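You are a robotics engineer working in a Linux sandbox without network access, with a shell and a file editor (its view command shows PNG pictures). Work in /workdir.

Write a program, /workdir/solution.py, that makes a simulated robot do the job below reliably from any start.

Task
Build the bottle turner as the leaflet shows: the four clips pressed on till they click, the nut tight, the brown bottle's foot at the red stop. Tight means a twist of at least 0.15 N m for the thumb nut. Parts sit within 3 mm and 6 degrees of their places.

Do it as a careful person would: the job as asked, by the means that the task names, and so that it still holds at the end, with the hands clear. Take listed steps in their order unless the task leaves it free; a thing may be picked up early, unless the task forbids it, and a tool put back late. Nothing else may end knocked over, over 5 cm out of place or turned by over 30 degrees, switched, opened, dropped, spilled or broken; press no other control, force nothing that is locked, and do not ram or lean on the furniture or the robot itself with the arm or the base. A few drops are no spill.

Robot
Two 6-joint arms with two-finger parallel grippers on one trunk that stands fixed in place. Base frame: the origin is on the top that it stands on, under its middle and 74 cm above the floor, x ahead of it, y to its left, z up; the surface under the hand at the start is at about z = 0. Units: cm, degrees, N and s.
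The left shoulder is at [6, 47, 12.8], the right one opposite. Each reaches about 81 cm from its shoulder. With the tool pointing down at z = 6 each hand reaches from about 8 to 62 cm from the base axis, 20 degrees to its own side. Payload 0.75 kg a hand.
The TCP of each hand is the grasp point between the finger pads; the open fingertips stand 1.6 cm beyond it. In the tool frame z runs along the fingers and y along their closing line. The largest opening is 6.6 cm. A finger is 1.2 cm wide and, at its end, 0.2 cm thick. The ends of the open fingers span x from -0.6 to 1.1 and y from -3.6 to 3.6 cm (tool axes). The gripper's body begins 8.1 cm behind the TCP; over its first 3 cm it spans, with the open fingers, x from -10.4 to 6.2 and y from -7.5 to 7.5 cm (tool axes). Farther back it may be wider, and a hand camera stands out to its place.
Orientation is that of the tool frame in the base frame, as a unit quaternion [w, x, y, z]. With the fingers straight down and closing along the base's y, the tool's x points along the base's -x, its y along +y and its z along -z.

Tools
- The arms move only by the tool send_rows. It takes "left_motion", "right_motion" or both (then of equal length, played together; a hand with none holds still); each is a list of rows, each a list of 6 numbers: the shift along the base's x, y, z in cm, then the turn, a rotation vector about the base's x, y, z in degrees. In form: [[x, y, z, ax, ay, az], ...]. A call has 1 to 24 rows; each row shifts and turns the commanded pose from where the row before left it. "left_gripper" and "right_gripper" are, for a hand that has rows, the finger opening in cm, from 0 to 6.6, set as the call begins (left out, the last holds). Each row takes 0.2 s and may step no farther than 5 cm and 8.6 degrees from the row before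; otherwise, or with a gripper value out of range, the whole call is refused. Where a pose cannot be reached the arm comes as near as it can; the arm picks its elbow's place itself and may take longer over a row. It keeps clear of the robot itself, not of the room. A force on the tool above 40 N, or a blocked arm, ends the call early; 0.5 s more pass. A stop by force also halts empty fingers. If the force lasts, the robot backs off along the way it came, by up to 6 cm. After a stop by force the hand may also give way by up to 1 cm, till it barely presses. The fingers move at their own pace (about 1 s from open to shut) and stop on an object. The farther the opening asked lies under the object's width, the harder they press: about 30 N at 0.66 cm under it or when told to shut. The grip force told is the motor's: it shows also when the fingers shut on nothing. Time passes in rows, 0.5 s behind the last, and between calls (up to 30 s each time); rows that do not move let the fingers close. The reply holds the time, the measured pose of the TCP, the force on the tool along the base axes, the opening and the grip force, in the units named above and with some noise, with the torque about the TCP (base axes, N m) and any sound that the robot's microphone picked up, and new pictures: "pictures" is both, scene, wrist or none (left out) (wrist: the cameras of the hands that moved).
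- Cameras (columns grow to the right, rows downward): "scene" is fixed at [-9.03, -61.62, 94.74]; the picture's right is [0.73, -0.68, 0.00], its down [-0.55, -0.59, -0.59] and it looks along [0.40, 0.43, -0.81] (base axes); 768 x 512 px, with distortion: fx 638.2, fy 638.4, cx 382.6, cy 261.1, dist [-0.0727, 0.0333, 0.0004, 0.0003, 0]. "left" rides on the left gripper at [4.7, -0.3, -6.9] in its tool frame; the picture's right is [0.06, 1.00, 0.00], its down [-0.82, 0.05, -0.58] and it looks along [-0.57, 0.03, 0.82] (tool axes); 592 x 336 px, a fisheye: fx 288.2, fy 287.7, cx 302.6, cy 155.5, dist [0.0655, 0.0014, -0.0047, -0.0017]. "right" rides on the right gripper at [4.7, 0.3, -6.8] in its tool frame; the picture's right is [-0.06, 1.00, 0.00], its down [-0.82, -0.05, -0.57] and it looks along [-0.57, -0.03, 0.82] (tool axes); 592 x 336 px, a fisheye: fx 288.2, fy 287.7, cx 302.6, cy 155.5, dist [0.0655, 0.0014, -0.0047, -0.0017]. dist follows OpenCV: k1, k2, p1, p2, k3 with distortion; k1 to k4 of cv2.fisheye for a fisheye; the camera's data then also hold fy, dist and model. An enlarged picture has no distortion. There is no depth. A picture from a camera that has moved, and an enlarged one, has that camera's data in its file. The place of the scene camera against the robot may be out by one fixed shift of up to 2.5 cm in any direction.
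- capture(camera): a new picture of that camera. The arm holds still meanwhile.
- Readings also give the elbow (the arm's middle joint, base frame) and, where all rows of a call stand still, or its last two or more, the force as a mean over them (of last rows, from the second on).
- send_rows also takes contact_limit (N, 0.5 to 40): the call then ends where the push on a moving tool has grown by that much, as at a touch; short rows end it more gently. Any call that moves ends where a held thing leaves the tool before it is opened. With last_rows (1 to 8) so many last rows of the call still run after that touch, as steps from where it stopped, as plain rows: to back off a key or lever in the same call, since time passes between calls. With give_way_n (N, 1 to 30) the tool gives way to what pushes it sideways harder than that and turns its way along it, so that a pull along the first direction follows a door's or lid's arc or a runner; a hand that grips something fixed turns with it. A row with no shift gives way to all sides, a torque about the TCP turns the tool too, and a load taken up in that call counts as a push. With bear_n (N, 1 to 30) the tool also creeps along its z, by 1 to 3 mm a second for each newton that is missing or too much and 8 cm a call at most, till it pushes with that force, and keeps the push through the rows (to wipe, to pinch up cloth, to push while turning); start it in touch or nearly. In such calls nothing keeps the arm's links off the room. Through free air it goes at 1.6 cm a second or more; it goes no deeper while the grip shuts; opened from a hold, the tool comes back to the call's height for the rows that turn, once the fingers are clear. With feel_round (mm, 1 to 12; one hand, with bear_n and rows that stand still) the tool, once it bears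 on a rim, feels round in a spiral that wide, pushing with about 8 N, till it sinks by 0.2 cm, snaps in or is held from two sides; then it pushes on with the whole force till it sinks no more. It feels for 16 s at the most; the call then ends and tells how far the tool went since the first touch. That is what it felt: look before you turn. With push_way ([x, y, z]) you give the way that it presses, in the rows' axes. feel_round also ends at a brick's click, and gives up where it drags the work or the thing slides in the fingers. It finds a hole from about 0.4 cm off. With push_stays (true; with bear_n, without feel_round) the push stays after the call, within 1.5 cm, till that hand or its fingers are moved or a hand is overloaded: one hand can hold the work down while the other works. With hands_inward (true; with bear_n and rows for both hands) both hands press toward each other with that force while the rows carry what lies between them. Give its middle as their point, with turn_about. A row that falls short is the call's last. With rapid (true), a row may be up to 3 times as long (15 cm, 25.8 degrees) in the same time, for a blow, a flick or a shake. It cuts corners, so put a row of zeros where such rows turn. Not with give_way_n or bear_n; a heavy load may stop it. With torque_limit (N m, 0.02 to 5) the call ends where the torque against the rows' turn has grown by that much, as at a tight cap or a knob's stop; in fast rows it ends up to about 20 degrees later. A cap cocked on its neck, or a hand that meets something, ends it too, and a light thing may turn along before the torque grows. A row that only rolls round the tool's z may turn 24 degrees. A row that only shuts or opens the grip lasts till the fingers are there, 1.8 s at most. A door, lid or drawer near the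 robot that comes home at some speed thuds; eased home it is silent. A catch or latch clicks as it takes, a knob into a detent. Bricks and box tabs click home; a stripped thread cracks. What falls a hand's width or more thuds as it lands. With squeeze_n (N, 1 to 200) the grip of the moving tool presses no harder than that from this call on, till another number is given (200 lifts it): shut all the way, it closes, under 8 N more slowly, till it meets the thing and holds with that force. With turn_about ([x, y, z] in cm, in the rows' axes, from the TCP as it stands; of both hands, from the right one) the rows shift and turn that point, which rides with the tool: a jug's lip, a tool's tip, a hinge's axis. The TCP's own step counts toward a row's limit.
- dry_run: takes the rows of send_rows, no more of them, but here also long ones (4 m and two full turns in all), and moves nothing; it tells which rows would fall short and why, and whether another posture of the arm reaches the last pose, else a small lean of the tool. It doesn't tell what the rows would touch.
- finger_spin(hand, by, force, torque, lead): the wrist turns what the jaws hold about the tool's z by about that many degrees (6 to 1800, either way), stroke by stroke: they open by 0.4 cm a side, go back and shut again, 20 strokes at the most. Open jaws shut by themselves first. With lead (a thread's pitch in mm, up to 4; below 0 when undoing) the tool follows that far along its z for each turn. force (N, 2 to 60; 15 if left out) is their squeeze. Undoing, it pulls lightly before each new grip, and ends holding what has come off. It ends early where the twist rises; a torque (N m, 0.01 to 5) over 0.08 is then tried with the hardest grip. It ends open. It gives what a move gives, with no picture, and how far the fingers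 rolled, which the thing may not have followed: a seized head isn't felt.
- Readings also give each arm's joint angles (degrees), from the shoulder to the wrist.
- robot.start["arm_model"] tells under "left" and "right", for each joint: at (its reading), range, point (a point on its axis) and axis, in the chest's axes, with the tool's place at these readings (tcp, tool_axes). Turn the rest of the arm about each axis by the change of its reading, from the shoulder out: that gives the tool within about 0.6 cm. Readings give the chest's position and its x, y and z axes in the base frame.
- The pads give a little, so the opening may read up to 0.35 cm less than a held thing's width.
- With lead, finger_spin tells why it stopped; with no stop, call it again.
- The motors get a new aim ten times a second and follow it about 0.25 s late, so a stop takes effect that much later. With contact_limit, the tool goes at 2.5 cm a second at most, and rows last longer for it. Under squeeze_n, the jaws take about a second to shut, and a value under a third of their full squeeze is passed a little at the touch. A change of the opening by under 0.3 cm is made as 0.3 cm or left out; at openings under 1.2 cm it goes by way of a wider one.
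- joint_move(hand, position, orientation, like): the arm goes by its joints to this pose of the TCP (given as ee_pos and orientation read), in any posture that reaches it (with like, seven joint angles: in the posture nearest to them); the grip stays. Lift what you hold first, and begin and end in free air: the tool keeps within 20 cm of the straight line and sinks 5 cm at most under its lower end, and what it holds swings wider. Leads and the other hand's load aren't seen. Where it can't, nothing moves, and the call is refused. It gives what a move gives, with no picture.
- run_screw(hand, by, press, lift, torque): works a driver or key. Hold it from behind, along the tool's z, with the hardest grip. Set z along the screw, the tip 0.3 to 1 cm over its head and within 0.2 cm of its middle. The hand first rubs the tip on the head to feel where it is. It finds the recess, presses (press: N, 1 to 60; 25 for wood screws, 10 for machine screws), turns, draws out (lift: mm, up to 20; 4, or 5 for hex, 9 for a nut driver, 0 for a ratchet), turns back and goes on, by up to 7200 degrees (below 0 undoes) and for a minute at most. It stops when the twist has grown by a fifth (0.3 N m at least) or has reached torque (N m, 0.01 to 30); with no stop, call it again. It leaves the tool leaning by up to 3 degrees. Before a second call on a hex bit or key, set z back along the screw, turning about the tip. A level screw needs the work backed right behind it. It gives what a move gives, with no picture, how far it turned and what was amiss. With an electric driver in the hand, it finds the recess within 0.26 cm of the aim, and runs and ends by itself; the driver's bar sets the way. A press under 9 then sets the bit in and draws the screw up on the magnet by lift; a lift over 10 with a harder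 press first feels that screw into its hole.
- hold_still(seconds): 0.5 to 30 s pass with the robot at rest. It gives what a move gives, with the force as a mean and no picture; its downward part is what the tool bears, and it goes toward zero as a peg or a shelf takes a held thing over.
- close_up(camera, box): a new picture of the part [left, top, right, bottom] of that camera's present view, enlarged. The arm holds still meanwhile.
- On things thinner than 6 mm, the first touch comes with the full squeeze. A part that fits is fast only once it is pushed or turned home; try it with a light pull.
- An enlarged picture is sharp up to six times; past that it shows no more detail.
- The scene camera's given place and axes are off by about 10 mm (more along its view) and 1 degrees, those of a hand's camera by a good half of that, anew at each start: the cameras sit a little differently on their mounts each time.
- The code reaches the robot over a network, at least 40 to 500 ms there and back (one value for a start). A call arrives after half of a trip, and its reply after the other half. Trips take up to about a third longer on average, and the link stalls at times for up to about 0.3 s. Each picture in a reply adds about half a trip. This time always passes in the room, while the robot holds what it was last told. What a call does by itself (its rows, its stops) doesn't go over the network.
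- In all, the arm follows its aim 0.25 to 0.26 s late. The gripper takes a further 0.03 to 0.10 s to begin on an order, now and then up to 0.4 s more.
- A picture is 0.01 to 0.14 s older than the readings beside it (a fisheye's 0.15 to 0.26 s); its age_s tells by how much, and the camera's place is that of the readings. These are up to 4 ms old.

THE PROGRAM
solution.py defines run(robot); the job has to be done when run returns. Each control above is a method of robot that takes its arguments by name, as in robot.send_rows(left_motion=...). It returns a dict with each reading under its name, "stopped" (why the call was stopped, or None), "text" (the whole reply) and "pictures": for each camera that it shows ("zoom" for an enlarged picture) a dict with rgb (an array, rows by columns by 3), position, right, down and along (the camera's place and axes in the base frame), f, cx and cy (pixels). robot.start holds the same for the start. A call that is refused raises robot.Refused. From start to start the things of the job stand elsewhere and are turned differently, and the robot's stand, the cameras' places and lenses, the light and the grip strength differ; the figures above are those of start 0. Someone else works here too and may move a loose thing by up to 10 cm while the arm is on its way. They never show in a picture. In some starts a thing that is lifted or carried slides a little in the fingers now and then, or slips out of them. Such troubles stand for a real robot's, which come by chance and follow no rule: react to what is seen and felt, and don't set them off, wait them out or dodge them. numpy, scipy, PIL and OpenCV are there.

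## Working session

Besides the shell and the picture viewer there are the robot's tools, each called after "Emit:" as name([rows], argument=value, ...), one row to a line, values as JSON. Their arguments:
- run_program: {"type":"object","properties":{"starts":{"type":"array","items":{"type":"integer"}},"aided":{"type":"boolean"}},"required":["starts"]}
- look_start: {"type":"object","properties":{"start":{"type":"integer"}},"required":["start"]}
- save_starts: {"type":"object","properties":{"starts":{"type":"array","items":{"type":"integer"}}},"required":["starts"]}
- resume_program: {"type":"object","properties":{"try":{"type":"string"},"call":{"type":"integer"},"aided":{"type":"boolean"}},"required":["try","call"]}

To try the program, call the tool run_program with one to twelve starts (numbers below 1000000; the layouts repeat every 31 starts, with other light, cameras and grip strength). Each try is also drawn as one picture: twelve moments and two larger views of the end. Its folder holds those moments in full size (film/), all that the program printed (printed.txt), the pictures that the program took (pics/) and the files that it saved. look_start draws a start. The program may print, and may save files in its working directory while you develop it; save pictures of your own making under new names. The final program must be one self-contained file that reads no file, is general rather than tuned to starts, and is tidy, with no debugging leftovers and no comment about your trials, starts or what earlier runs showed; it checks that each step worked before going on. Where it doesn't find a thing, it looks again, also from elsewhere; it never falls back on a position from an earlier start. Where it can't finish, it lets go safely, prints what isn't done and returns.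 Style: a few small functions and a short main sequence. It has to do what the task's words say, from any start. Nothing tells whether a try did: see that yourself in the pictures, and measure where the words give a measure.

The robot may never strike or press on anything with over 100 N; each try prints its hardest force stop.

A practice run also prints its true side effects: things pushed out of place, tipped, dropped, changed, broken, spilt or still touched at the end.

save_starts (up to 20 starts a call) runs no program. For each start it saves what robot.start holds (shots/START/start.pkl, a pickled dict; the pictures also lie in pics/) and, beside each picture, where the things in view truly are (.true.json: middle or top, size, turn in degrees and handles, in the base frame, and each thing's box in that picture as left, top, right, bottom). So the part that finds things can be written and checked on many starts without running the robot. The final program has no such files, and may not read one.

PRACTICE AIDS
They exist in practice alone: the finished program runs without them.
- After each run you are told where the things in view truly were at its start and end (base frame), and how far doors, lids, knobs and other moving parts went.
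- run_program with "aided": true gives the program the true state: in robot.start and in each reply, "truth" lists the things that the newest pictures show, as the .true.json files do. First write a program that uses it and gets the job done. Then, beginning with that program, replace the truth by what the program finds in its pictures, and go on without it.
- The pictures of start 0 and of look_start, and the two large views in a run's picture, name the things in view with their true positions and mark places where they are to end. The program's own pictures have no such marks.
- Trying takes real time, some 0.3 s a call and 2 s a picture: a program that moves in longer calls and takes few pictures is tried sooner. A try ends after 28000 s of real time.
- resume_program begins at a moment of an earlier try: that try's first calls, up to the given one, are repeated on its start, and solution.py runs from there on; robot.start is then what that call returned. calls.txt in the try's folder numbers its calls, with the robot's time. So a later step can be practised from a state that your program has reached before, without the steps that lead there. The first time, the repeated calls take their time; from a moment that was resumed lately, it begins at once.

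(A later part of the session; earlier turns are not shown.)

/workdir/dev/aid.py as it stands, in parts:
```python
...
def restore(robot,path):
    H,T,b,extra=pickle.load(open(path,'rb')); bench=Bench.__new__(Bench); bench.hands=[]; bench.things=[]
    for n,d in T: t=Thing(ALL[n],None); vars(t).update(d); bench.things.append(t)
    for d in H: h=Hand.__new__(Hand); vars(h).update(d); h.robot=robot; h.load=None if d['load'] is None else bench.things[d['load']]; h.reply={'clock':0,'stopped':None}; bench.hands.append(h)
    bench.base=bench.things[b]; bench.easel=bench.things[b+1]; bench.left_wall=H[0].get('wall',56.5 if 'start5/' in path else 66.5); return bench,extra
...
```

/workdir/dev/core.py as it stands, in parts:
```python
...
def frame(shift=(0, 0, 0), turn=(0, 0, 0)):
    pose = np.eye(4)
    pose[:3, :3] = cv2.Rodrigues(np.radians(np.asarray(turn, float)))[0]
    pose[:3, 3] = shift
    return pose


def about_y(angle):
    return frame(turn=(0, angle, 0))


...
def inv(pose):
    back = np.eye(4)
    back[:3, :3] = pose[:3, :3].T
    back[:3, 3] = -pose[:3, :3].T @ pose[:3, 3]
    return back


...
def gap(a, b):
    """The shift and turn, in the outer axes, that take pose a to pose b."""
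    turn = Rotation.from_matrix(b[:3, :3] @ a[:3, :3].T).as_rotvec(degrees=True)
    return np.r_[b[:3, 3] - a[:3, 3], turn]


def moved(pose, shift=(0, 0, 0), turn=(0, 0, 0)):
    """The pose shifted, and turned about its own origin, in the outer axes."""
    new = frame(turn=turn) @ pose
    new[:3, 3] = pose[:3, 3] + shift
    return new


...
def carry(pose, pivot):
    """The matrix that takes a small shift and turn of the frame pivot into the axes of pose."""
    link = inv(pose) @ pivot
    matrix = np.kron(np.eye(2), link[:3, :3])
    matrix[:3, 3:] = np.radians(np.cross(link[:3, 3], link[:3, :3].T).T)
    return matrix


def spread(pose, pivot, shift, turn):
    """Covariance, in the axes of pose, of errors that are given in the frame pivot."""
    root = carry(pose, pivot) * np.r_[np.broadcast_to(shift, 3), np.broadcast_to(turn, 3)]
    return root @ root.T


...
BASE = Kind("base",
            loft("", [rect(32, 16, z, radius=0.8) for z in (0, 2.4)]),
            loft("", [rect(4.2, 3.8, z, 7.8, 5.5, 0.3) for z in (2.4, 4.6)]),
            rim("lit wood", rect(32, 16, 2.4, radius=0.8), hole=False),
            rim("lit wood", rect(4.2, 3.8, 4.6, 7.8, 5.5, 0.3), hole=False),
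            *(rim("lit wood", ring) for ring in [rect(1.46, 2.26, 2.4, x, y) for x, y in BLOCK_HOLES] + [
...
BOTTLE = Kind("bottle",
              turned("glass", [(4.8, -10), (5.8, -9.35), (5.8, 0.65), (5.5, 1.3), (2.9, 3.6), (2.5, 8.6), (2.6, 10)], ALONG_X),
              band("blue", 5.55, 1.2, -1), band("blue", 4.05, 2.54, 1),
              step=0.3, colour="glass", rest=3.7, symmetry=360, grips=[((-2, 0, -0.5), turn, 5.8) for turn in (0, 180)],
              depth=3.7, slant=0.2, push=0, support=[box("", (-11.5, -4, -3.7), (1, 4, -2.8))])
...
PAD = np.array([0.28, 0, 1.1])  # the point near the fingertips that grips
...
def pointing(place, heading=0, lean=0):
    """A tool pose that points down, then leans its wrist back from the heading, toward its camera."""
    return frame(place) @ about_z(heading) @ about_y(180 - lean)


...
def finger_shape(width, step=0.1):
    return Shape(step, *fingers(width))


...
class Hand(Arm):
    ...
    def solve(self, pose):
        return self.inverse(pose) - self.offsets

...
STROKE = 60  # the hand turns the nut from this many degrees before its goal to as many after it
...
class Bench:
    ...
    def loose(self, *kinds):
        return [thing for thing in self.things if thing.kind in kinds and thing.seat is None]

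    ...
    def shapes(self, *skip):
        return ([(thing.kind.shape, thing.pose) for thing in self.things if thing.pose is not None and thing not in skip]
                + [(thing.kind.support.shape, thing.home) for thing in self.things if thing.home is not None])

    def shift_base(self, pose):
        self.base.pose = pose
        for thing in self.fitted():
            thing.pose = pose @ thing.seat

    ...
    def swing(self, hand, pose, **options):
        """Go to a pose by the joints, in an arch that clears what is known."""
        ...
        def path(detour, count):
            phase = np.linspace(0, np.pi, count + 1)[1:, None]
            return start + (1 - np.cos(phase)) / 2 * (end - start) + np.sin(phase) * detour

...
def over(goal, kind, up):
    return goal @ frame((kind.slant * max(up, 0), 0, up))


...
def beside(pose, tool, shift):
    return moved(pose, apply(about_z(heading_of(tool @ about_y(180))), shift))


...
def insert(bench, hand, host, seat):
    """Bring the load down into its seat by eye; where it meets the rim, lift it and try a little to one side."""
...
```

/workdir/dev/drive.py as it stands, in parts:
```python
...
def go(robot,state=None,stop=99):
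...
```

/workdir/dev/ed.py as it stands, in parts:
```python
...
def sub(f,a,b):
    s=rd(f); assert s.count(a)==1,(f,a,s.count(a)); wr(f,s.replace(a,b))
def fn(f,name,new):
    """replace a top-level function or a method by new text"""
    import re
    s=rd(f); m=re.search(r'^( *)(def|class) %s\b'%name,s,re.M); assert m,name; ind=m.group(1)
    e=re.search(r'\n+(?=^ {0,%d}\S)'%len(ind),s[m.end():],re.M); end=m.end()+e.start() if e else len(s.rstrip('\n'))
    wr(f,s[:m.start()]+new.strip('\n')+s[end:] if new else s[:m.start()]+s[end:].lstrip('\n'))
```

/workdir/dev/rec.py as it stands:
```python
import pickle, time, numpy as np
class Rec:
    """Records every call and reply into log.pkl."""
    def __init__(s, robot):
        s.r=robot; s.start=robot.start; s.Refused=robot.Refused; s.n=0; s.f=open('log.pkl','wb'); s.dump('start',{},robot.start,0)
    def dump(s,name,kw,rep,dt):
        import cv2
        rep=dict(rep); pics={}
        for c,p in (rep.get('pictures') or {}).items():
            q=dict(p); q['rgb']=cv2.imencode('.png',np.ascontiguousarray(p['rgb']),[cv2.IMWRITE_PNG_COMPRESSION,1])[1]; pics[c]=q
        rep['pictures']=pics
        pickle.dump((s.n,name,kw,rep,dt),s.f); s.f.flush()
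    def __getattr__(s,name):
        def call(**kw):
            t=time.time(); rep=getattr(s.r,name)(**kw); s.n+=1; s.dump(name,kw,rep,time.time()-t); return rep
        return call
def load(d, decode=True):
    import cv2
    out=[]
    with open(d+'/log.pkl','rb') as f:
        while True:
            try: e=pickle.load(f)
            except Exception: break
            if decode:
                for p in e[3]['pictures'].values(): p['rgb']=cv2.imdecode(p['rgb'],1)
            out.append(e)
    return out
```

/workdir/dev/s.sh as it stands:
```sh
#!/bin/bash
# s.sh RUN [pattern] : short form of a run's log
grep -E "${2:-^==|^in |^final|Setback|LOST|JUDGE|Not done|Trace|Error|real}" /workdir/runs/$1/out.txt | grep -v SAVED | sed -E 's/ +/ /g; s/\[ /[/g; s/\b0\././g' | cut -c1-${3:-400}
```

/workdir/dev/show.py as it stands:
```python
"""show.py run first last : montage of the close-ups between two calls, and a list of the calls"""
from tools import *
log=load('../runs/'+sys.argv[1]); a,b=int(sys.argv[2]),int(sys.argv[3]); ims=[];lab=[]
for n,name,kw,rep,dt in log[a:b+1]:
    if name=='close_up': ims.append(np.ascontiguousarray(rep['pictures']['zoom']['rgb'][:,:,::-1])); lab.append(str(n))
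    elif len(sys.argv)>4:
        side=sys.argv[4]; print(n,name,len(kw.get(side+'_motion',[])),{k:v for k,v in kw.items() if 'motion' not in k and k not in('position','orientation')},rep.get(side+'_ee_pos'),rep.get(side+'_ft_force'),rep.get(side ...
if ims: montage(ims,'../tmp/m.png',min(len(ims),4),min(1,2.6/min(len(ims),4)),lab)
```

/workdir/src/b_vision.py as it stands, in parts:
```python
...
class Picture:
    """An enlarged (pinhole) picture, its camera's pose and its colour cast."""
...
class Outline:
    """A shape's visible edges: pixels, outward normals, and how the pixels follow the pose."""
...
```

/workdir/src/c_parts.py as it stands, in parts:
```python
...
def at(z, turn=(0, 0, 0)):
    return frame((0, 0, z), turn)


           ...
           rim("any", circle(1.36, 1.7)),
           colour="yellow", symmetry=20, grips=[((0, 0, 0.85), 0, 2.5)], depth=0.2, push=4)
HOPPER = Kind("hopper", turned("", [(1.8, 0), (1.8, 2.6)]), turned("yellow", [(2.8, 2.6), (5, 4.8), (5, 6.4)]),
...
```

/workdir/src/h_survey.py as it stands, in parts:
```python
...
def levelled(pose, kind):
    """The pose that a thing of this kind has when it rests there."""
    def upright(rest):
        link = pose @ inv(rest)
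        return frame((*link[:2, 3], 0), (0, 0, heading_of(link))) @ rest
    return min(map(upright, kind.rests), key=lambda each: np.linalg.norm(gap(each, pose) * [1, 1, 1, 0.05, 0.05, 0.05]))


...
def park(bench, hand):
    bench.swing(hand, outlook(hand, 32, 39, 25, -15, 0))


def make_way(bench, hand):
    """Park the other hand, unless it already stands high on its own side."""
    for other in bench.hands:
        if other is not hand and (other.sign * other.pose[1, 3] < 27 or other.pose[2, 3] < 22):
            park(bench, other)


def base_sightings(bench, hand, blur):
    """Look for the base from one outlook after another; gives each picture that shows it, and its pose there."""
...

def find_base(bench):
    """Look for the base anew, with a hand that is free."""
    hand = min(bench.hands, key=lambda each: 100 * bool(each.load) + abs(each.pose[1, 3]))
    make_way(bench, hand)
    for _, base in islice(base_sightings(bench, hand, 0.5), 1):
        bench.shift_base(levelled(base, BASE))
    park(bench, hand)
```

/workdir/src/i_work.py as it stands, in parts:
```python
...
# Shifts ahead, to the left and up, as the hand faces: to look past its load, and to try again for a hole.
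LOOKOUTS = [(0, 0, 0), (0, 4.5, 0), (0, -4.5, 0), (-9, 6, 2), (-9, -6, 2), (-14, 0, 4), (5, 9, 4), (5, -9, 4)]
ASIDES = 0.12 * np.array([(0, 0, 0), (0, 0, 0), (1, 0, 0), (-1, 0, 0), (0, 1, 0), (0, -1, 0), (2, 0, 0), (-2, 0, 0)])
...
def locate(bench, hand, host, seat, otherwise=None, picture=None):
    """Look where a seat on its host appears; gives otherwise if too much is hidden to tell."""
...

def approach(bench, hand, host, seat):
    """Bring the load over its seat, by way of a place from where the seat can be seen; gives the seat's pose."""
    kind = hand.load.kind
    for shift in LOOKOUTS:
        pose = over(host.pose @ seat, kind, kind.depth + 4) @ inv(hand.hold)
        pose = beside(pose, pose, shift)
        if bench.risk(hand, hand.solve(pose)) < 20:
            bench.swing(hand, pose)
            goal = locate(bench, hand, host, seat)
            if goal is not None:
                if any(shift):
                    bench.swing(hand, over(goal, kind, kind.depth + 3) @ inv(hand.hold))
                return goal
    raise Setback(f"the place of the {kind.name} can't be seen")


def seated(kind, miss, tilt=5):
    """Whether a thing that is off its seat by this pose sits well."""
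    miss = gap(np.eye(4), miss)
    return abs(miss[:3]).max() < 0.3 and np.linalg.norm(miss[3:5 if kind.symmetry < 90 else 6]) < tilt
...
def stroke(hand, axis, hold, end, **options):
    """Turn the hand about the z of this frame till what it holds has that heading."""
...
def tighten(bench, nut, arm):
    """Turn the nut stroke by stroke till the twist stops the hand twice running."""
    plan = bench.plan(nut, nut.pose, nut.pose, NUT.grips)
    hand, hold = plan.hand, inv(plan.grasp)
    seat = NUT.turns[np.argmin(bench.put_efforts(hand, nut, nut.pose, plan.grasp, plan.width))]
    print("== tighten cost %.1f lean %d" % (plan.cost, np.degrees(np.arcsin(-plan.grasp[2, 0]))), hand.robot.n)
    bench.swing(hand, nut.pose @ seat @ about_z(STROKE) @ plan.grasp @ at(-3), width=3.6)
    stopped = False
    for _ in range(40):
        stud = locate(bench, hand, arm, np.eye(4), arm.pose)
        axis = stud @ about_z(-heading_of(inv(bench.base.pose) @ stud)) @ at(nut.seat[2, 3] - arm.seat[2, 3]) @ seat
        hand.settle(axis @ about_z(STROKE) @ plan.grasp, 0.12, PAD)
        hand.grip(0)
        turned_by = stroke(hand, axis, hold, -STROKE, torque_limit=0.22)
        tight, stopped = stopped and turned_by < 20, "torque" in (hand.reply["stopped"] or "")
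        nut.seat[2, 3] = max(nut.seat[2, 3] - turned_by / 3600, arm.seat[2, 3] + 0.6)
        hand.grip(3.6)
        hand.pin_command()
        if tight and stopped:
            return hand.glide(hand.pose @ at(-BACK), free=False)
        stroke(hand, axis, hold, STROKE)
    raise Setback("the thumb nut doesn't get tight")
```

```bash
cd /workdir/dev && cat > l1.py <<'E'
from aid import *
def predicted(b,h,pose):
    p=Picture.__new__(Picture); p.image=np.zeros((592,592,3)); p.focal=246; p.centre=np.array([291,275.]); p.pose=pose@h.mount
    cov=b.shapes(b.base,h.load)+[(finger_shape(round(h.width,1)),pose),(h.load.kind.shape,pose@h.hold)]
    o=Outline(p,BASE.shape,b.base.pose,cov)
    if o.border.sum()<8: return 0,.35
    w=o.length/max(o.length@o.border,100)*80*.5; B=b.base.pose
    prior=np.linalg.inv(spread(B,frame(B[:3,3]),(.3,.3,.05),(.2,.2,1.5))+spread(B,p.pose,.16,.4))
    C=np.linalg.inv(prior+(o.slope.T*w)@o.slope); s=carry(frame((0,-2,8.8)),np.eye(4))[:2]
    return o.length@o.border,np.sqrt(np.linalg.eigvalsh(s@C@s.T)[-1])
L=[l for l in open('../runs/032_start22/out.txt') if 'SAVED' in l]; n=L[-1].split()[2]
b,done=restore(None,'../runs/032_start22/state_%s.pkl'%n); h=b.hands[1]; th=b.loose(BOTTLE)[0]; h.load=th; h.width=5.7
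B0=b.base.pose.copy()
for lean,B in ((36,B0),(42,B0),(24,moved(B0,(0,-6,0))),(12,moved(B0,(0,-12,0)))):
    b.shift_base(B); h.hold=inv(pointing((-2,0,-.5),180,lean)@frame(-PAD)); G=over(B@frame((-.1,-2,8.8)),BOTTLE,7.7)
    print('lean',lean,h.solve(G@inv(h.hold)))
    for tilt,turn,up in ((0,0,2),(-30,0,5),(0,40,2),(0,-40,2),(-30,40,5),(-30,-40,5)):
        r=[]
        for a,l in product((0,-8,-16),(0,6,-6,12,-12)):
            pose=G@inv(h.hold); pose=moved(beside(pose,pose,(a,l,up)),turn=(0,0,turn))@about_y(-tilt)
            risk=b.risk(h,h.solve(pose)); s,d=predicted(b,h,pose); r.append('  X  ' if risk>=20 else ' %.2f'%d if d<.2 else '  -  ')
        print(' ',tilt,turn,'\t',' '.join(r))
E
python3 - <<'E'
import sys; sys.path.insert(0,'/workdir/dev')
from rec import load
d=load('/workdir/runs/032_start22',decode=False)[474][3]['pictures']['zoom']; print(d['f'],d['cx'],d['cy'])
E
python3 l1.py
```

```text
246.1 301.0 276.1
lean 36 [ 60.53  51.79  35.09  19.57  62.02 -32.9 ]
  0 0 	   -     -     X     -     X     -    0.20   -     -     -     -     -     -    0.12   -  
  -30 0 	   X     X     X     X     X     X     X     X    0.12   X     -    0.19   -    0.12   X  
  0 40 	   X     X     X     -     X     -     -     X     -     X     -     -     -     -     X  
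  0 -40 	   -    0.17   -     -     X     -    0.20   -    0.16   -     -     -     -     -    0.11
  -30 40 	   X     X     X     X     X     X     X     X     -     X     -    0.08   X    0.14   X  
  -30 -40 	   X     X     X     X     X     X     X     X     -     X     -     -     -     -     X  
lean 42 [ 59.55  47.54  45.26  26.08  52.28 -39.13]
  0 0 	   -     -     -     -     X     -     -     -     -     -     -     -     -     -     -  
  -30 0 	   X     X     X     X     X     X     -     X     -     X     -     -     -    0.19   X  
  0 40 	   X     X     X     -     X     -     -     X     -     X     -     -     -     -     X  
  0 -40 	   -     -     -     -     X     -     -     -     -     -     -     -     -     -     -  
  -30 40 	   X     X     X     X     X     X     X     X     -     X     -     -     X     -     X  
  -30 -40 	   X     X     X     X     X     X     -     X     -     X     -     -     -     -     X  
lean 24 [ 59.43  46.34  40.62  12.66  72.11 -31.22]
  0 0 	   -     -     X     -     X    0.19  0.10   -    0.19  0.09   -    0.11  0.14  0.10  0.12
  -30 0 	   X     X     X     X     X     X    0.09   X    0.09   X    0.18  0.09   -    0.10   X  
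  0 40 	   X     -     X    0.20   X     -     -    0.11   -     X    0.08  0.10   -     -     -  
  0 -40 	  0.05  0.12   -    0.07   X    0.05  0.18   -    0.06   -     -     -     -     -    0.08
  -30 40 	   X     X     X     X     X     X    0.09   X    0.09   X     -    0.10   -    0.07   X  
  -30 -40 	   X     X     X     X     X     X     -     X    0.11   X     -     -     -    0.09   X  
lean 12 [ 58.48  42.19  45.25   6.1   81.8  -30.78]
  0 0 	  0.08  0.13   -    0.08   X    0.13  0.11   -    0.14   -     -    0.11  0.16  0.11  0.15
  -30 0 	   X     X     X     X     X     -    0.08   X    0.11   X    0.15  0.09  0.17  0.10   X  
  0 40 	  0.17   -     X    0.19   X    0.06  0.08  0.06  0.06   X    0.09  0.07   -    0.05   -  
  0 -40 	  0.06  0.11  0.18  0.08   X    0.07  0.17  0.06  0.07  0.06   -     -    0.07   -    0.09
  -30 40 	   X     X     X    0.10   X     -    0.09   -    0.08   X     -    0.06   -    0.12   -  
  -30 -40 	   X     X     X     X     X     X    0.11   X    0.15   X     -    0.19   -    0.08   X  
```

```bash
cd /workdir/dev && sed -i 's/p.focal=246/p.focal=154/; s/for tilt,turn,up in .*/for tilt,turn,up in ((0,0,0),(0,0,3),(0,-30,2)):/' l1.py && python3 l1.py
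```

```text
lean 36 [ 60.53  51.79  35.09  19.57  62.02 -32.9 ]
  0 0 	   -     -     X     -     X     -    0.13   X    0.17  0.15   -    0.18   X    0.14  0.15
  0 0 	   -     -     X     -     X     -    0.17   -    0.16   X     -    0.20  0.17  0.14  0.18
  0 -30 	  0.11  0.12   -    0.17   X     -    0.17   -    0.15   -     -     -     -     -    0.16
lean 42 [ 59.55  47.54  45.26  26.08  52.28 -39.13]
  0 0 	   -     -     -     -     X     -     -     X     -     -     -     -     X     -     -  
  0 0 	   -     -     X     -     X     -     -     -     -     -     -     -     -     -     -  
  0 -30 	   -     -     -     -     X     -     -     -     -     -     -     -     -     -     -  
lean 24 [ 59.43  46.34  40.62  12.66  72.11 -31.22]
  0 0 	  0.08  0.12   -    0.08   X    0.11  0.14   X    0.08  0.09   -    0.14   X    0.13  0.15
  0 0 	  0.12  0.12   X    0.10   X    0.15  0.13   -    0.09  0.12   -    0.15  0.16  0.14  0.15
  0 -30 	  0.06  0.13   -    0.10   X    0.06  0.14   -    0.08  0.12   -     -    0.10   -    0.08
lean 12 [ 58.48  42.19  45.25   6.1   81.8  -30.78]
  0 0 	  0.09  0.10   -    0.12   X    0.08  0.11   X    0.08  0.09   -    0.14   X    0.14  0.18
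  0 0 	  0.09  0.09   X    0.10   X    0.10  0.11  0.13  0.10  0.12   -    0.15   -    0.16  0.19
  0 -30 	  0.08  0.12  0.08  0.07   X    0.10  0.15  0.09  0.08  0.11   -     -    0.11   -    0.13
```

```bash
cd /workdir && for r in 032_start2 030_start3 031_start12; do echo "=== $r"; sed -n '/== insert hopper arm/,$p' runs/$r/out.txt | grep -E "^==|^host|^final|^in |stroke|JUDGE" | grep -v SAVED | sed -E 's/ +/ /g; s/\[ /[/g; s/\b0\././g' | awk '/stroke/{s++; if (s>2 && s<34 && $0 !~ /torque/) next} {print}' | cut -c1-150 | awk '/^host/{h++; if(h>12 && h<24) next} {print}'; done
```

```text
=== 032_start2
== insert hopper arm effort .5 550
host .78 .74 136 .02 [-. .01 .03 .01 -.09 -.2 ]
host .78 .79 120 .02 [-.01 .01 .04 -.03 -.03 -.22]
host .75 .80 115 .02 [-.01 .02 .04 -.06 -.04 -.18]
host .84 .67 91 .02 [-.02 .04 .08 .28 .46 -.16]
in [.02 -.04 -.07 .15 .36 .16]
host .62 .55 28 .03 [.02 .02 .04 .73 -.04 -.6 ]
final .97 .92 787 [.02 -.1 .05 7.23 .14 .57]
== take thumb nut right cost 1.6 lean 18 2.5 [22.03 -45.16 . ] 960.7 571
== insert thumb nut effort .2 580
host .96 .88 775 .03 [-.05 -.32 .05 7.41 .03 .16]
host .98 .86 648 .02 [-.05 -.26 .03 7.14 .39 .23]
host .97 .85 594 .02 [-.04 -.29 .07 7.25 .45 .19]
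host 1.00 .84 455 .03 [.04 -.27 .09 7.37 .48 .15]
in [.07 -.03 -.06 -.95 -.15 .12]
 stroke [.07 -.27 .22 -.02 -.48 -60.03] -.06 2.33 
host .96 .97 347 .12 [.02 -.1 .04 6.33 .15 .05]
final .65 .68 225 [-.05 .04 .01 .87 -.13 .36]
== tighten cost .2 lean 6 596
host .98 .83 367 .03 [-.03 -.27 .03 6.81 .63 .24]
 stroke [.02 -.05 -.12 .14 -.38 -60.03] -.03 2.41 
host .98 .88 339 .02 [-.01 -.26 .1 7.17 -1.2 .1 ]
host .98 .87 354 .02 [-.05 -.23 .03 3.44 -.94 2.12]
host .96 .86 355 .02 [-.02 -.23 .05 2.95 -.99 2.84]
host .95 .85 333 .02 [-.03 -.23 -.04 1.35 .35 3.84]
 stroke [.11 -.26 -.06 .04 -.35 -33.08] .02 2.31 stopped in row 14 (right hand): the torque grew by the amount asked; t 
host .95 .85 379 .02 [-.06 -.12 -.07 .24 .74 3.69]
 stroke [.03 -.08 .04 -.33 -.09 53.92] .28 2.41 stopped in row 3 (right hand): the torque grew by the amount asked; th 
== take hopper right cost .0 lean 6 5 [34.2 -41.95 .5 ] 1258.4 725
== insert hopper effort .0 735
host .97 .84 335 .06 [-.04 -.15 -.01 1.25 -.35 3.58]
host .96 .83 347 .06 [-.03 -.16 -. 1.37 -.2 3.57]
host .97 .83 334 .06 [-.03 -.16 -.01 1.4 -.02 3.56]
host .97 .83 335 .10 [-.1 -.32 -.02 2.37 -.12 3.22]
in [-.02 .01 -.14 .01 -.05 .4 ]
host .73 .66 360 .09 [-.04 -.14 -.07 1.62 -.3 3.53]
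final .66 .54 441 [-.16 .14 -.3 3.99 -.4 -.09]
JUDGE(mm) 15 bloc 0,-1,0 y0 t0; bloc -0,0,1 y0 t4; bloc 0,1,0 y0 t0; bloc -0,-0,0 y0 t0; roll -0,2,0 y0 t15; roll 0,-1,0 y0 t11; bott 1,0,0 y0 t4; peg
=== 030_start3
== insert hopper arm effort .4 426
host .00 .00 0 .42 [. . . . . .]
host .51 .55 41 .07 [.01 .01 -.01 -.37 .07 -.1 ]
host .00 .00 0 .41 [. . . . . .]
host .00 .00 0 .41 [. . . . . .]
host .00 .00 0 .27 [. . . . . .]
in [-.02 .07 -.07 .64 .3 .16]
host .00 .00 0 .27 [. . . . . .]
final .95 .95 621 [.06 -.06 .07 6.45 .07 -.01]
== take thumb nut right cost .5 lean 6 2.5 [36.15 -47.04 . ] 721.8 452
== insert thumb nut effort .2 461
host .88 .80 582 .02 [-. -.23 .04 6.98 .49 .13]
host .99 .84 428 .02 [.02 -.27 .11 6.8 1.16 .23]
host 1.00 .83 491 .02 [-. -.24 .06 6.79 .85 .22]
host 1.00 .85 380 .03 [.03 -.27 .1 6.68 1.58 .31]
in [.02 . -.02 -.8 -.1 .04]
 stroke [.09 -.16 .23 .12 -.33 -59.83] -.02 2.42 
host .97 .97 345 .12 [.01 -.03 .06 6.56 .06 .03]
final .60 .65 229 [-.02 .03 -.02 .62 -.36 -.2 ]
== tighten cost .2 lean 6 480
host 1.00 .85 383 .02 [-.01 -.23 .02 6.66 .83 .27]
 stroke [.13 -.16 -.04 -.05 -.33 -59.87] .00 2.39 
host .99 .84 324 .02 [.02 -.2 .04 3.8 -.87 -.36]
host .99 .87 328 .02 [.06 -.2 -. 2.96 1.03 -.52]
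host .96 .85 331 .02 [.07 -.25 .03 2.28 1.03 -.61]
host .96 .87 322 .02 [.05 -.19 -.02 1.29 .93 -.57]
host .96 .87 338 .02 [.03 .01 -.06 -.1 1.08 -2.24]
 stroke [-.09 -.02 .11 -.29 -.31 54.12] .10 2.33 stopped in row 3 (right hand): the torque grew by the amount asked; th 
 stroke [.12 .01 .09 .17 -.21 59.88] .05 3.63 
host .97 .88 362 .01 [. -.15 -.08 .47 .84 -.73]
 stroke [.07 -.09 .09 -.63 -.23 53.5 ] .03 2.33 stopped in row 3 (right hand): the torque grew by the amount asked; th 
== take hopper right cost .0 lean 6 5 [32.38 -38.83 .5 ] 999.8 592
== insert hopper effort .0 601
host .95 .83 301 .05 [-.01 . -.04 .21 -.26 -.15]
host .94 .82 286 .04 [.01 -.01 -.01 . .02 -.12]
host .91 .80 288 .04 [.01 -.03 .01 -.19 .22 -.08]
host .98 .84 223 .10 [.01 -.3 .01 .81 .17 -.49]
in [-.01 .01 -.17 .36 -.58 .47]
host .96 .85 227 .08 [-. -.11 -.04 1.53 -.51 -1. ]
final .75 .81 462 [.05 -.08 -.01 .85 .01 .09]
JUDGE(mm) 15 bloc -0,0,0 y-1 t0; bloc -0,-1,1 y0 t4; bloc -1,1,1 y0 t4; roll -1,2,0 y1 t8; roll -0,-1,0 y-1 t15; bott 1,-0,-2 y0 t4; peg -0,-0,0 t0; p
=== 031_start12
== insert hopper arm effort .4 483
host .00 .00 0 .25 [. . . . . .]
host .74 .65 79 .07 [.09 .01 .01 -.24 -.01 -.15]
host .00 .00 0 .26 [. . . . . .]
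host .00 .00 0 .26 [. . . . . .]
host .00 .00 0 .26 [. . . . . .]
in [-.05 -.06 -.18 .27 .28 -.12]
host .00 .00 0 .26 [. . . . . .]
final .95 .94 604 [.06 -.05 .01 6.82 .14 .06]
== take thumb nut right cost 2.3 lean 24 2.5 [19.41 -39.68 . ] 800.6 510
== insert thumb nut effort .2 520
host .94 .84 991 .02 [-.11 -.2 -.04 6.76 .3 .3 ]
host .93 .80 934 .02 [-.1 -.22 .03 7.12 .19 .19]
host .97 .80 742 .03 [-.04 -.26 .12 7.54 .43 -.03]
host 1.00 .82 599 .04 [.07 -.18 .14 7.25 -.22 -.22]
in [.01 .01 -.09 -.65 -1.2 .5 ]
 stroke [.17 .02 .14 .21 -.01 -60.29] .00 2.41 
host .96 .97 274 .12 [-.04 -.11 .04 5.37 -.12 -.23]
final .62 .64 230 [.03 -.06 -. .66 .03 -.16]
== tighten cost .7 lean 18 538
host .93 .82 593 .04 [-.12 -.24 .02 7.15 .13 .03]
 stroke [.04 -.09 -.17 .09 .19 -60.09] .01 2.32 
host .94 .81 487 .03 [-.02 -.2 .03 3.73 .7 -.27]
host .92 .81 475 .03 [-.01 -.19 -. 2.73 .75 -.37]
host .90 .80 489 .04 [-.09 -.19 .01 2.01 .8 1.71]
host .90 .79 499 .04 [-.07 -.2 -.01 1.12 .72 1.39]
 stroke [.24 -.07 .02 -.73 -.27 -20.92] -.05 2.32 stopped in row 12 (right hand): the torque grew by the amount asked; t 
host .92 .81 487 .03 [-.1 -.19 -.03 .71 .83 1.31]
 stroke [-.04 -.12 .46 -.83 -.59 50.04] .12 2.32 stopped in row 3 (right hand): the torque grew by the amount asked; th 
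== take hopper right cost .1 lean 6 5 [32.94 -36.99 .5 ] 1072.1 638
== insert hopper effort .0 647
host .85 .67 255 .05 [-.09 -.03 .06 2.13 -.22 1.05]
host .86 .72 221 .04 [-.05 -.01 .03 1.9 -.15 .83]
host .91 .80 190 .05 [-.04 .01 .01 1.76 .2 .77]
host .94 .91 59 .06 [-.04 -.15 -.01 1.57 -.02 .18]
in [-.03 -.02 -.07 .16 -.38 .56]
host .72 .69 187 .09 [-.04 -.14 -.11 1.82 -.45 1.06]
final .80 .82 440 [.09 .01 .07 .67 -.2 -.3 ]
JUDGE(mm) 15 bloc -0,1,1 y0 t4; bloc -0,0,0 y1 t0; bloc 0,-1,0 y0 t0; bloc 0,-1,0 y0 t1; roll 1,1,0 y1 t15; roll 2,-1,0 y0 t9; bott 1,1,-1 y1 t4; peg 
```

```bash
cd /workdir && sed -n '/== tighten/,/take hopper/p' runs/032_start2/out.txt | grep -E "^host|stroke|settle" | sed -E 's/ +/ /g; s/\[ /[/g; s/\b0\././g' | cut -c1-90 | tail -42; grep SAVED runs/032_start2/out.txt | tail -4; cd dev; python3 show.py 032_start2 680 724
```

```text
 settle 0 [-.05 .01 .08]
 stroke [.08 -.23 -.17 .2 -.37 -60.25] -.01 2.41 
 stroke [-.01 -.12 -.29 -.08 -.03 59.89] .01 3.6 
host .98 .88 341 .02 [.02 -.25 .09 7.19 -1.11 .06]
 settle 2 [-.07 -.03 -.01]
 stroke [.09 -.21 .03 .43 -.74 -60.03] -.03 2.39 
 stroke [.15 -.09 -.1 -.06 -.05 59.87] .03 3.59 
host .97 .85 372 .02 [.03 -.25 .07 7.03 -1.28 .08]
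 settle 0 [-.06 -.07 .03]
 stroke [.12 -.33 -.1 .27 -.52 -60.2 ] -.06 2.31 
 stroke [.17 -.1 -.23 -.13 -.15 59.98] .03 3.61 
host .97 .88 351 .02 [.01 -.19 .04 5.68 -1.35 -.15]
 settle 3 [-.09 -.06 .04]
 stroke [.05 -.18 .07 .48 -.62 -59.88] -.06 2.41 
 stroke [.01 .01 -.22 .11 .01 59.75] -.00 3.6 
host .99 .88 326 .02 [-.01 -.25 .07 5.61 -1.12 -.26]
 settle 2 [.05 . -.01]
 stroke [.09 -.21 .01 .7 -.66 -59.89] -.05 2.39 
 stroke [.01 -.14 -.32 .05 .31 59.79] -.01 3.59 
host .97 .88 319 .02 [-.02 -.24 .07 5.38 -.77 .82]
 settle 3 [-.08 -. .06]
 stroke [.12 -.24 -.08 .19 -.2 -60.16] -.08 2.33 
 stroke [.05 -.08 -.23 -. .06 59.61] .01 3.63 
host .96 .86 352 .02 [-.03 -.24 .05 4.08 -1.12 1.67]
 settle 0 [.03 -. .15]
 stroke [.11 -.33 -.19 .2 -.53 -59.82] -.05 2.41 
 stroke [.13 -.17 -.28 .11 .15 59.87] .04 3.6 
host .98 .87 354 .02 [-.05 -.23 .03 3.44 -.94 2.12]
 settle 3 [-.01 .01 -.05]
 stroke [.17 -.21 .01 .26 -.51 -60.04] -.05 2.41 
 stroke [.11 -.07 -.36 -.11 -.13 59.86] .00 3.6 
host .96 .86 355 .02 [-.02 -.23 .05 2.95 -.99 2.84]
 settle 3 [.01 -.04 .07]
 stroke [.13 -.17 -.12 .46 -.38 -59.67] -.04 2.31 
 stroke [.08 -.15 -.48 -.04 .32 60.04] .01 3.61 
host .95 .85 333 .02 [-.03 -.23 -.04 1.35 .35 3.84]
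 settle 3 [. -. .07]
 stroke [.11 -.26 -.06 .04 -.35 -33.08] .02 2.31 stopped in row 14 (right hand): the torqu
 stroke [-.02 . .24 -.25 -.09 60.12] .02 3.61 
host .95 .85 379 .02 [-.06 -.12 -.07 .24 .74 3.69]
 settle 3 [. .02 .03]
 stroke [.03 -.08 .04 -.33 -.09 53.92] .28 2.41 stopped in row 3 (right hand): the torque 
== SAVED 538 20 mount 734.9 912.8
== SAVED 571 21 mount 734.9 960.7
== SAVED 596 22 tighten 734.9 1004.2
== SAVED 725 23 mount 734.9 1258.4
```

```bash
cd /workdir/dev && python3 - <<'E'
from ed import *
sub('i_work.py','        stroke(hand, axis, hold, STROKE)\n','        stroke(hand, axis @ at(0.7), hold, STROKE)\n')
sub('c_parts.py','grips=[((0, 0, 0.85), 0, 2.5)]','grips=[((0, 0, 0.95), 0, 2.5)]')
sub('i_work.py','(-9, -6, 2), (-14, 0, 4), (5, 9, 4), (5, -9, 4)]','(-9, -6, 2), (-16, 12, 2), (-16, -12, 2), (5, 9, 4), (5, -9, 4)]')
fn('i_work.py','approach','''
def approach(bench, hand, host, seat):
    """Bring the load over its seat, and give the seat's pose; if the load hides it from everywhere, the other hand looks."""
    kind = hand.load.kind
    for shift in LOOKOUTS:
        pose = over(host.pose @ seat, kind, kind.depth + 4) @ inv(hand.hold)
        pose = beside(pose, pose, shift)
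        if bench.risk(hand, hand.solve(pose)) < 20:
            bench.swing(hand, pose)
            goal = locate(bench, hand, host, seat)
            if goal is not None:
                break
    else:
        find_base(bench)
        goal = host.pose @ seat
    if any(shift):
        bench.swing(hand, over(goal, kind, kind.depth + 3) @ inv(hand.hold))
    return goal
''')
fn('h_survey.py','find_base','''
def find_base(bench):
    """Look for the base anew, with a hand that is free, and note if it has moved."""
    hand = min(bench.hands, key=lambda each: 100 * bool(each.load) + abs(each.pose[1, 3]))
    make_way(bench, hand)
    for _, base in islice(base_sightings(bench, hand, 0.5), 1):
        if np.linalg.norm(gap(bench.base.pose, base) * [1, 1, 0, 0, 0, 0.25]) > 0.6:
            bench.shift_base(levelled(base, BASE))
    park(bench, hand)
''')
E
cd .. && python3 build.py && for s in 4 9 25 5 22; do grep SAVED runs/032_start$s/out.txt | tail -1; done
cat > solution.py <<'E'
import sys; sys.path.insert(0,'/workdir/dev')
from drive import go
def run(robot): go(robot,'032_start22/state_461.pkl')
E
```

```text
== SAVED 382 15 mount 698.4 722.1
== SAVED 349 15 mount 641.3 392.6
== SAVED 404 15 mount 725.2 441.2
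== SAVED 391 15 mount 740.7 759.0
== SAVED 461 19 mount 691.3 771.9
```

Emit:
resume_program(try="032_start22", call=461, aided=true)

```text
start 22: the program ran to its end; ended at 1572 s after 395 calls; force stops 2, the hardest at 45 N; side effects: turner arm is still touched; turner nut is still touched; picture: runs/034_start22/film.png
truly, at the start (base frame, cm): turner base middle [34.6, 11.5, 2.3], turned -88.0 degrees; bearing block middle [18.8, 47.1, 2.5], turned -99.0 degrees; bearing block middle [28.4, 46.9, 2.5], turned -107.0 degrees; bearing block middle [23.6, 30.6, 2.5], turned -81.0 degrees; bearing block middle [27.8, 34.1, 2.5], turned -117.0 degrees; roller middle [40.1, 41.9, 2.3], turned -99.0 degrees; roller middle [46.4, 40.9, 2.3], turned -99.0 degrees; small brown bottle middle [48.7, -26.5, 3.7], turned -112.0 degrees; stop peg middle [34.5, -17.9, 4.7], turned 85.0 degrees; hopper post middle [33.9, -24.6, 7.2], turned -95.0 degrees; hopper arm middle [25.0, -26.7, 0.6], turned 171.0 degrees; sand hopper middle [33.2, -32.4, 3.7], turned 85.0 degrees; catch pan middle [21.4, -7.6, 1.5], turned -89.0 degrees; bearing clip middle [23.1, 53.8, 0.7], turned -99.0 degrees; bearing clip middle [30.1, 50.8, 0.7], turned -104.0 degrees; bearing clip middle [21.3, 42.2, 0.7], turned -89.0 degrees
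truly, at the end (base frame, cm): turner base middle [34.6, 11.5, 2.3], turned -88.0 degrees; bearing block middle [29.5, 24.7, 3.7], turned -88.0 degrees; bearing block middle [35.4, 8.1, 3.7], turned -88.0 degrees; bearing block middle [30.0, 7.9, 3.7], turned -88.0 degrees; bearing block middle [34.8, 24.9, 3.7], turned -88.0 degrees; roller middle [35.2, 16.4, 5.4], turned 92.0 degrees; roller middle [29.7, 16.2, 5.4], turned 92.0 degrees; small brown bottle middle [32.6, 11.3, 8.7], turned -88.0 degrees; stop peg middle [32.2, 22.5, 5.4], turned 140.0 degrees; hopper post middle [23.7, -14.4, 4.1], turned -93.0 degrees; hopper arm middle [16.2, -14.0, 4.3], turned -95.0 degrees; sand hopper middle [33.1, -32.2, 3.7], turned 85.0 degrees; catch pan middle [32.9, 1.5, 2.7], turned -88.0 degrees; bearing clip middle [30.0, 7.9, 6.0], turned 92.0 degrees; bearing clip middle [34.8, 24.9, 6.0], turned 90.0 degrees; bearing clip middle [35.5, 8.1, 6.0], turned 91.0 degrees
```

```bash
cd /workdir && dev/s.sh 034_start22 | head -50; sed -n '/== insert thumb nut/,$p' runs/034_start22/out.txt | grep -vE "^held|settle|^base" | sed -E 's/ +/ /g; s/\[ /[/g; s/\b0\././g' | cut -c1-150 | head -120
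```

```text
== take bottle right cost 1.6 lean 36 5.8 6.6 [48.9 -26.84 3.7 ] 772.0 461
== insert bottle effort .3 470
Setback: the base isn't where it was.
== insert bottle effort .5 502
Setback: the hand was held up on its way.
== insert bottle effort .3 512
in [.16 .01 .08 -.47 .08 -.25]
final .64 .61 821 [.08 .02 -.09 -1.42 -.44 .38]
== take hopper arm right cost 1.0 lean 0 3 4.6 [24.3 -30.79 .6 ] 984.9 555
== set down hopper arm [16. -18. .6]
== take hopper arm left cost 1.5 lean 24 3 4.6 [16. -18. .6] 965.3 576
== insert hopper arm effort .3 592
in [-.15 -.23 .98 4.49 .01 .05]
in [.04 -.13 1.01 1.87 -.01 -.02]
in [.07 .08 -.03 .14 -.17 . ]
final .97 .96 560 [.02 -.17 .11 6.51 .15 .08]
== take thumb nut right cost .8 lean -6 2.5 4.1 [15.59 -31.06 . ] 1027.1 661
== set down thumb nut [16. -9. .]
== take thumb nut left cost .9 lean 18 2.5 4.1 [16. -9. .] 1140.5 680
== insert thumb nut effort .3 691
in [-.22 -.25 .43 .44 2.36 -.41]
in [.14 -.3 -.1 -.26 .12 -.27]
in [.12 -.13 -.35 -.44 1.19 .1 ]
in [-.13 -.15 -.49 -.47 -.67 -.3 ]
in [.09 .12 -.4 -.59 1.13 .33]
in [-.08 -.25 3.07 -.71 .39 .37]
Setback: the base isn't where it was.
== insert thumb nut effort .7 784
Setback: the base isn't where it was.
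== insert thumb nut effort .7 793
Setback: the base isn't where it was.
== insert thumb nut effort .6 802
Setback: the base isn't where it was.
== insert thumb nut effort .6 811
Setback: the base isn't where it was.
== insert thumb nut effort .7 821
Setback: the base isn't where it was.
== insert thumb nut effort .6 831
Setback: the base isn't where it was.
== insert thumb nut effort .8 840
Setback: the base isn't where it was.
Not done: the base isn't where it was. Still to fit: hopper, thumb nut
== set down thumb nut [16. -27. .]
JUDGE(mm) 15 bloc 0,-0,0 y0 t0; bloc 0,1,0 y0 t2; bloc 0,-1,0 y0 t0; bloc 0,1,0 y0 t0; roll 1,2,0 y0 t7; roll 1,-1,0 y0 t12; bott 2,-0,0 y0 t3; peg -1,-0,0 t0; post 177,-173,-38 y-5 t59 !!; arm 170,-209,-91 y-7 t46 !!; hopp 358,-10,-109 t0 !!; pan -1,-0,0 y0 t0; clip 0,-1,-0 y0 t0; clip 0,1,-0 y-2 t0; clip 0,2,-0 y-1 t2
real 525 s
== insert thumb nut effort .3 691
host 1.00 .98 505 .03 [.04 -.17 .07 8.82 .32 -.26]
 hover [-.07 -.44 2.36 -.91 .05 -.06]
host .93 .92 512 .04 [-.01 -.06 -.01 8.52 .96 -.4 ]
 hover [.11 -.25 1.44 -.75 -.01 .03]
host .96 .93 508 .03 [.02 .1 .04 7.66 .37 -.1 ]
 hover [.02 -.11 1.1 -.29 -.26 .14]
 sink 0 [-. -.29 1.06 -.81 -.3 -.19] [8.2, -15.5, 3.3] 
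 sink 4 [-.14 -.03 .59 .22 .27 -.22] [.6, -1.5, 4.0] 
 sink 0 [.03 -.13 .57 -.34 . .02] [8.8, -13.5, 1.7] 
 sink 4 [.03 -.11 .3 -.23 -.01 .05] [8.7, -14.8, 4.3] 
 sink 0 [.17 -.12 .36 -.39 -.35 .03] [7.4, -12.1, 1.9] 
 sink 4 [-.07 -.23 .33 -.54 .04 -.13] [-5.4, 8.9, -3.1] 
host .97 .95 489 .04 [-.01 .15 -.01 7.51 .21 -.05]
in [-.22 -.25 .43 .44 2.36 -.41]
 hover [.06 -.27 2.32 -.59 -.19 .08]
host .93 .92 566 .04 [.02 -.1 .03 7.79 .45 -.16]
 hover [.07 -.31 1.46 -.6 -.1 . ]
host .96 .92 521 .03 [.01 .1 .04 7.54 .58 -.12]
 hover [-.03 -.27 .83 -.49 .09 -.08]
 sink 0 [.23 -.21 .66 -.48 -.72 -.06] [10.1, -17.3, 3.6] 
 sink 0 [.03 -.1 .57 -.16 -.18 -.11] [5.4, -10.6, -.5] 
 sink 4 [-.08 -.11 .25 -.34 .21 -.16] [7.8, -14.1, 4.4] 
 sink 0 [.22 -.2 .1 -.33 -.4 -.02] [-1.1, 1.2, 1.7] 
 sink 0 [.16 -.29 -.06 -.56 -.23 .05] [8.9, -17.8, 2.6] 
 sink 0 [.17 -.35 -.05 -.69 -.33 .02] [8.6, -15.9, 2.4] 
 sink 4 [.1 -.3 -.08 -.66 -.11 .02] [8.4, -12.6, 3.6] 
host .98 .96 494 .04 [-.03 .12 .01 7.17 -.06 .11]
in [.14 -.3 -.1 -.26 .12 -.27]
 hover [.2 -.23 2.14 -.43 -.14 .04]
host .36 .36 550 .20 [.19 -.02 -. -.21 .5 .01]
 hover [.37 -.07 1.57 -.44 -.5 -.14]
host .98 .90 532 .03 [.03 -.14 .3 8.2 .19 .34]
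 hover [.16 -.08 .64 -.07 -.01 .11]
 sink 0 [.06 . .21 .04 -.02 .15] [10.4, -16.1, 3.5] 
 sink 0 [.07 -.05 -.13 -.17 -.21 -.12] [10.3, -17.3, 2.2] 
 sink 0 [-.01 -.11 -.27 -.16 .04 -.01] [2.9, 5.3, 1.0] 
 sink 4 [.02 -.11 -.37 -.03 .14 .02] [2.5, -3.3, -1.5] 
host .98 .95 468 .16 [.05 -.06 .29 9.82 .35 -.02]
in [.12 -.13 -.35 -.44 1.19 .1 ]
 hover [. -.12 2.12 -.16 .22 .02]
host .98 .92 532 .04 [.04 -.08 .24 7.85 .59 .42]
 hover [-. -.18 1.37 -.39 -.26 .09]
host .97 .92 520 .03 [.02 -.07 .29 9.15 .88 .12]
 hover [-.05 -.18 1. -.14 .01 -.49]
 sink 0 [.06 -.39 1.05 -.7 -.49 .1 ] [7.7, -15.4, 3.6] 
 sink 4 [-.26 -.31 .56 -.34 .3 .05] [8.8, -14.0, 3.0] 
 sink 0 [.04 -.24 .22 -.16 -.34 -.11] [10.0, -18.3, 3.1] 
 sink 0 [.06 -.27 -.03 -.39 -.41 -.15] [9.3, -17.6, 2.4] 
 sink 0 [.01 -.25 -.33 -.26 -.43 -.23] [10.6, -17.5, 2.3] 
 sink 0 [. -.24 -.44 -.53 -.39 -.06] [10.4, -17.3, 2.9] 
 sink 4 [.01 -.2 -.48 -.86 -.45 -.24] [7.1, -13.5, 13.5] 
host 1.00 .99 439 .18 [-.18 -.03 .11 9.41 -.04 .16]
in [-.13 -.15 -.49 -.47 -.67 -.3 ]
 hover [-.05 -.23 2.54 -.58 -.36 .1 ]
host .94 .92 561 .04 [-.02 -.13 .22 9.21 .36 .04]
 hover [.18 -.44 1.47 -.88 -.51 -.19]
host .92 .89 546 .03 [-.05 .01 .18 9.22 .72 -.02]
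 hover [.04 -.21 1.02 -.83 -.22 .13]
 sink 0 [.07 -.19 1.02 -.47 -.02 .2 ] [8.3, -14.5, 1.0] 
 sink 4 [.02 -.07 .81 -.22 .17 .26] [8.8, -13.4, 3.2] 
 sink 0 [.15 -.11 .75 -.5 -.26 .21] [9.8, -17.1, 3.6] 
 sink 4 [-.18 -.05 .23 -.12 .53 .05] [5.8, -9.2, 3.8] 
 sink 0 [-.03 -.14 .21 -.36 .09 -.22] [9.8, -18.0, 3.4] 
 sink 4 [.07 .01 -.37 -.05 .05 -.03] [2.9, -3.3, 7.5] 
 sink 0 [.2 -.04 -.37 -.2 -.4 -.16] [7.6, -12.3, 8.1] 
 sink 4 [.13 -. -.38 -.27 -.39 .17] [-4.7, 12.4, 1.6] 
host .98 .96 453 .15 [-.14 -.02 .16 8.51 .19 .3 ]
in [.09 .12 -.4 -.59 1.13 .33]
 hover [.24 -.27 3.02 -.84 -.41 -.18]
host .26 .28 524 .21 [.1 .08 .09 .64 .32 -.79]
 hover [.35 -.26 3.01 -1.99 -1.03 -.25]
host .25 .26 547 .21 [.08 .17 .22 1.87 .38 -1.41]
 hover [.44 -.36 2.74 -2.01 -2.13 .13]
 sink 0 [.21 -.22 2.71 -.71 -.39 .15] [-5.3, 14.0, 4.2] 
 sink 4 [-.05 -.12 2.69 -.56 .04 .3 ] [7.9, -11.5, 11.0] 
host .25 .28 562 .21 [.08 .14 .19 1.85 .38 -1.26]
in [-.08 -.25 3.07 -.71 .39 .37]
 hover [.14 -.3 3.07 -1.45 -.33 -.06]
host .38 .32 537 .21 [-1.18 .04 .39 2.52 .28 .53]
 hover [.5 -.44 3.08 -2.09 -1.26 .09]
host .36 .30 535 .22 [-1.31 -.06 .29 .85 .28 .41]
 hover [.73 -.62 2.81 -2.45 -1.83 -.65]
 sink 0 [.13 -.47 2.77 -1.23 -.08 .11] [-4.4, 9.4, 8.1] 
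 sink 4 [-.03 -.32 2.74 -1.1 .27 .26] [5.8, -13.4, 10.3] 
Setback: the base isn't where it was.
== insert thumb nut effort .7 784
Setback: the base isn't where it was.
== insert thumb nut effort .7 793
Setback: the base isn't where it was.
== insert thumb nut effort .6 802
Setback: the base isn't where it was.
== insert thumb nut effort .6 811
Setback: the base isn't where it was.
== insert thumb nut effort .7 821
Setback: the base isn't where it was.
== insert thumb nut effort .6 831
Setback: the base isn't where it was.
== insert thumb nut effort .8 840
Setback: the base isn't where it was.
Not done: the base isn't where it was. Still to fit: hopper, thumb nut
== set down thumb nut [16. -27. .]
While withdrawing, the hand was held up on its way.
JUDGE(mm) 15 bloc 0,-0,0 y0 t0; bloc 0,1,0 y0 t2; bloc 0,-1,0 y0 t0; bloc 0,1,0 y0 t0; roll 1,2,0 y0 t7; roll 1,-1,0 y0 t12; bott 2,-0,0 y0 t3; peg -1
real 525 s
```

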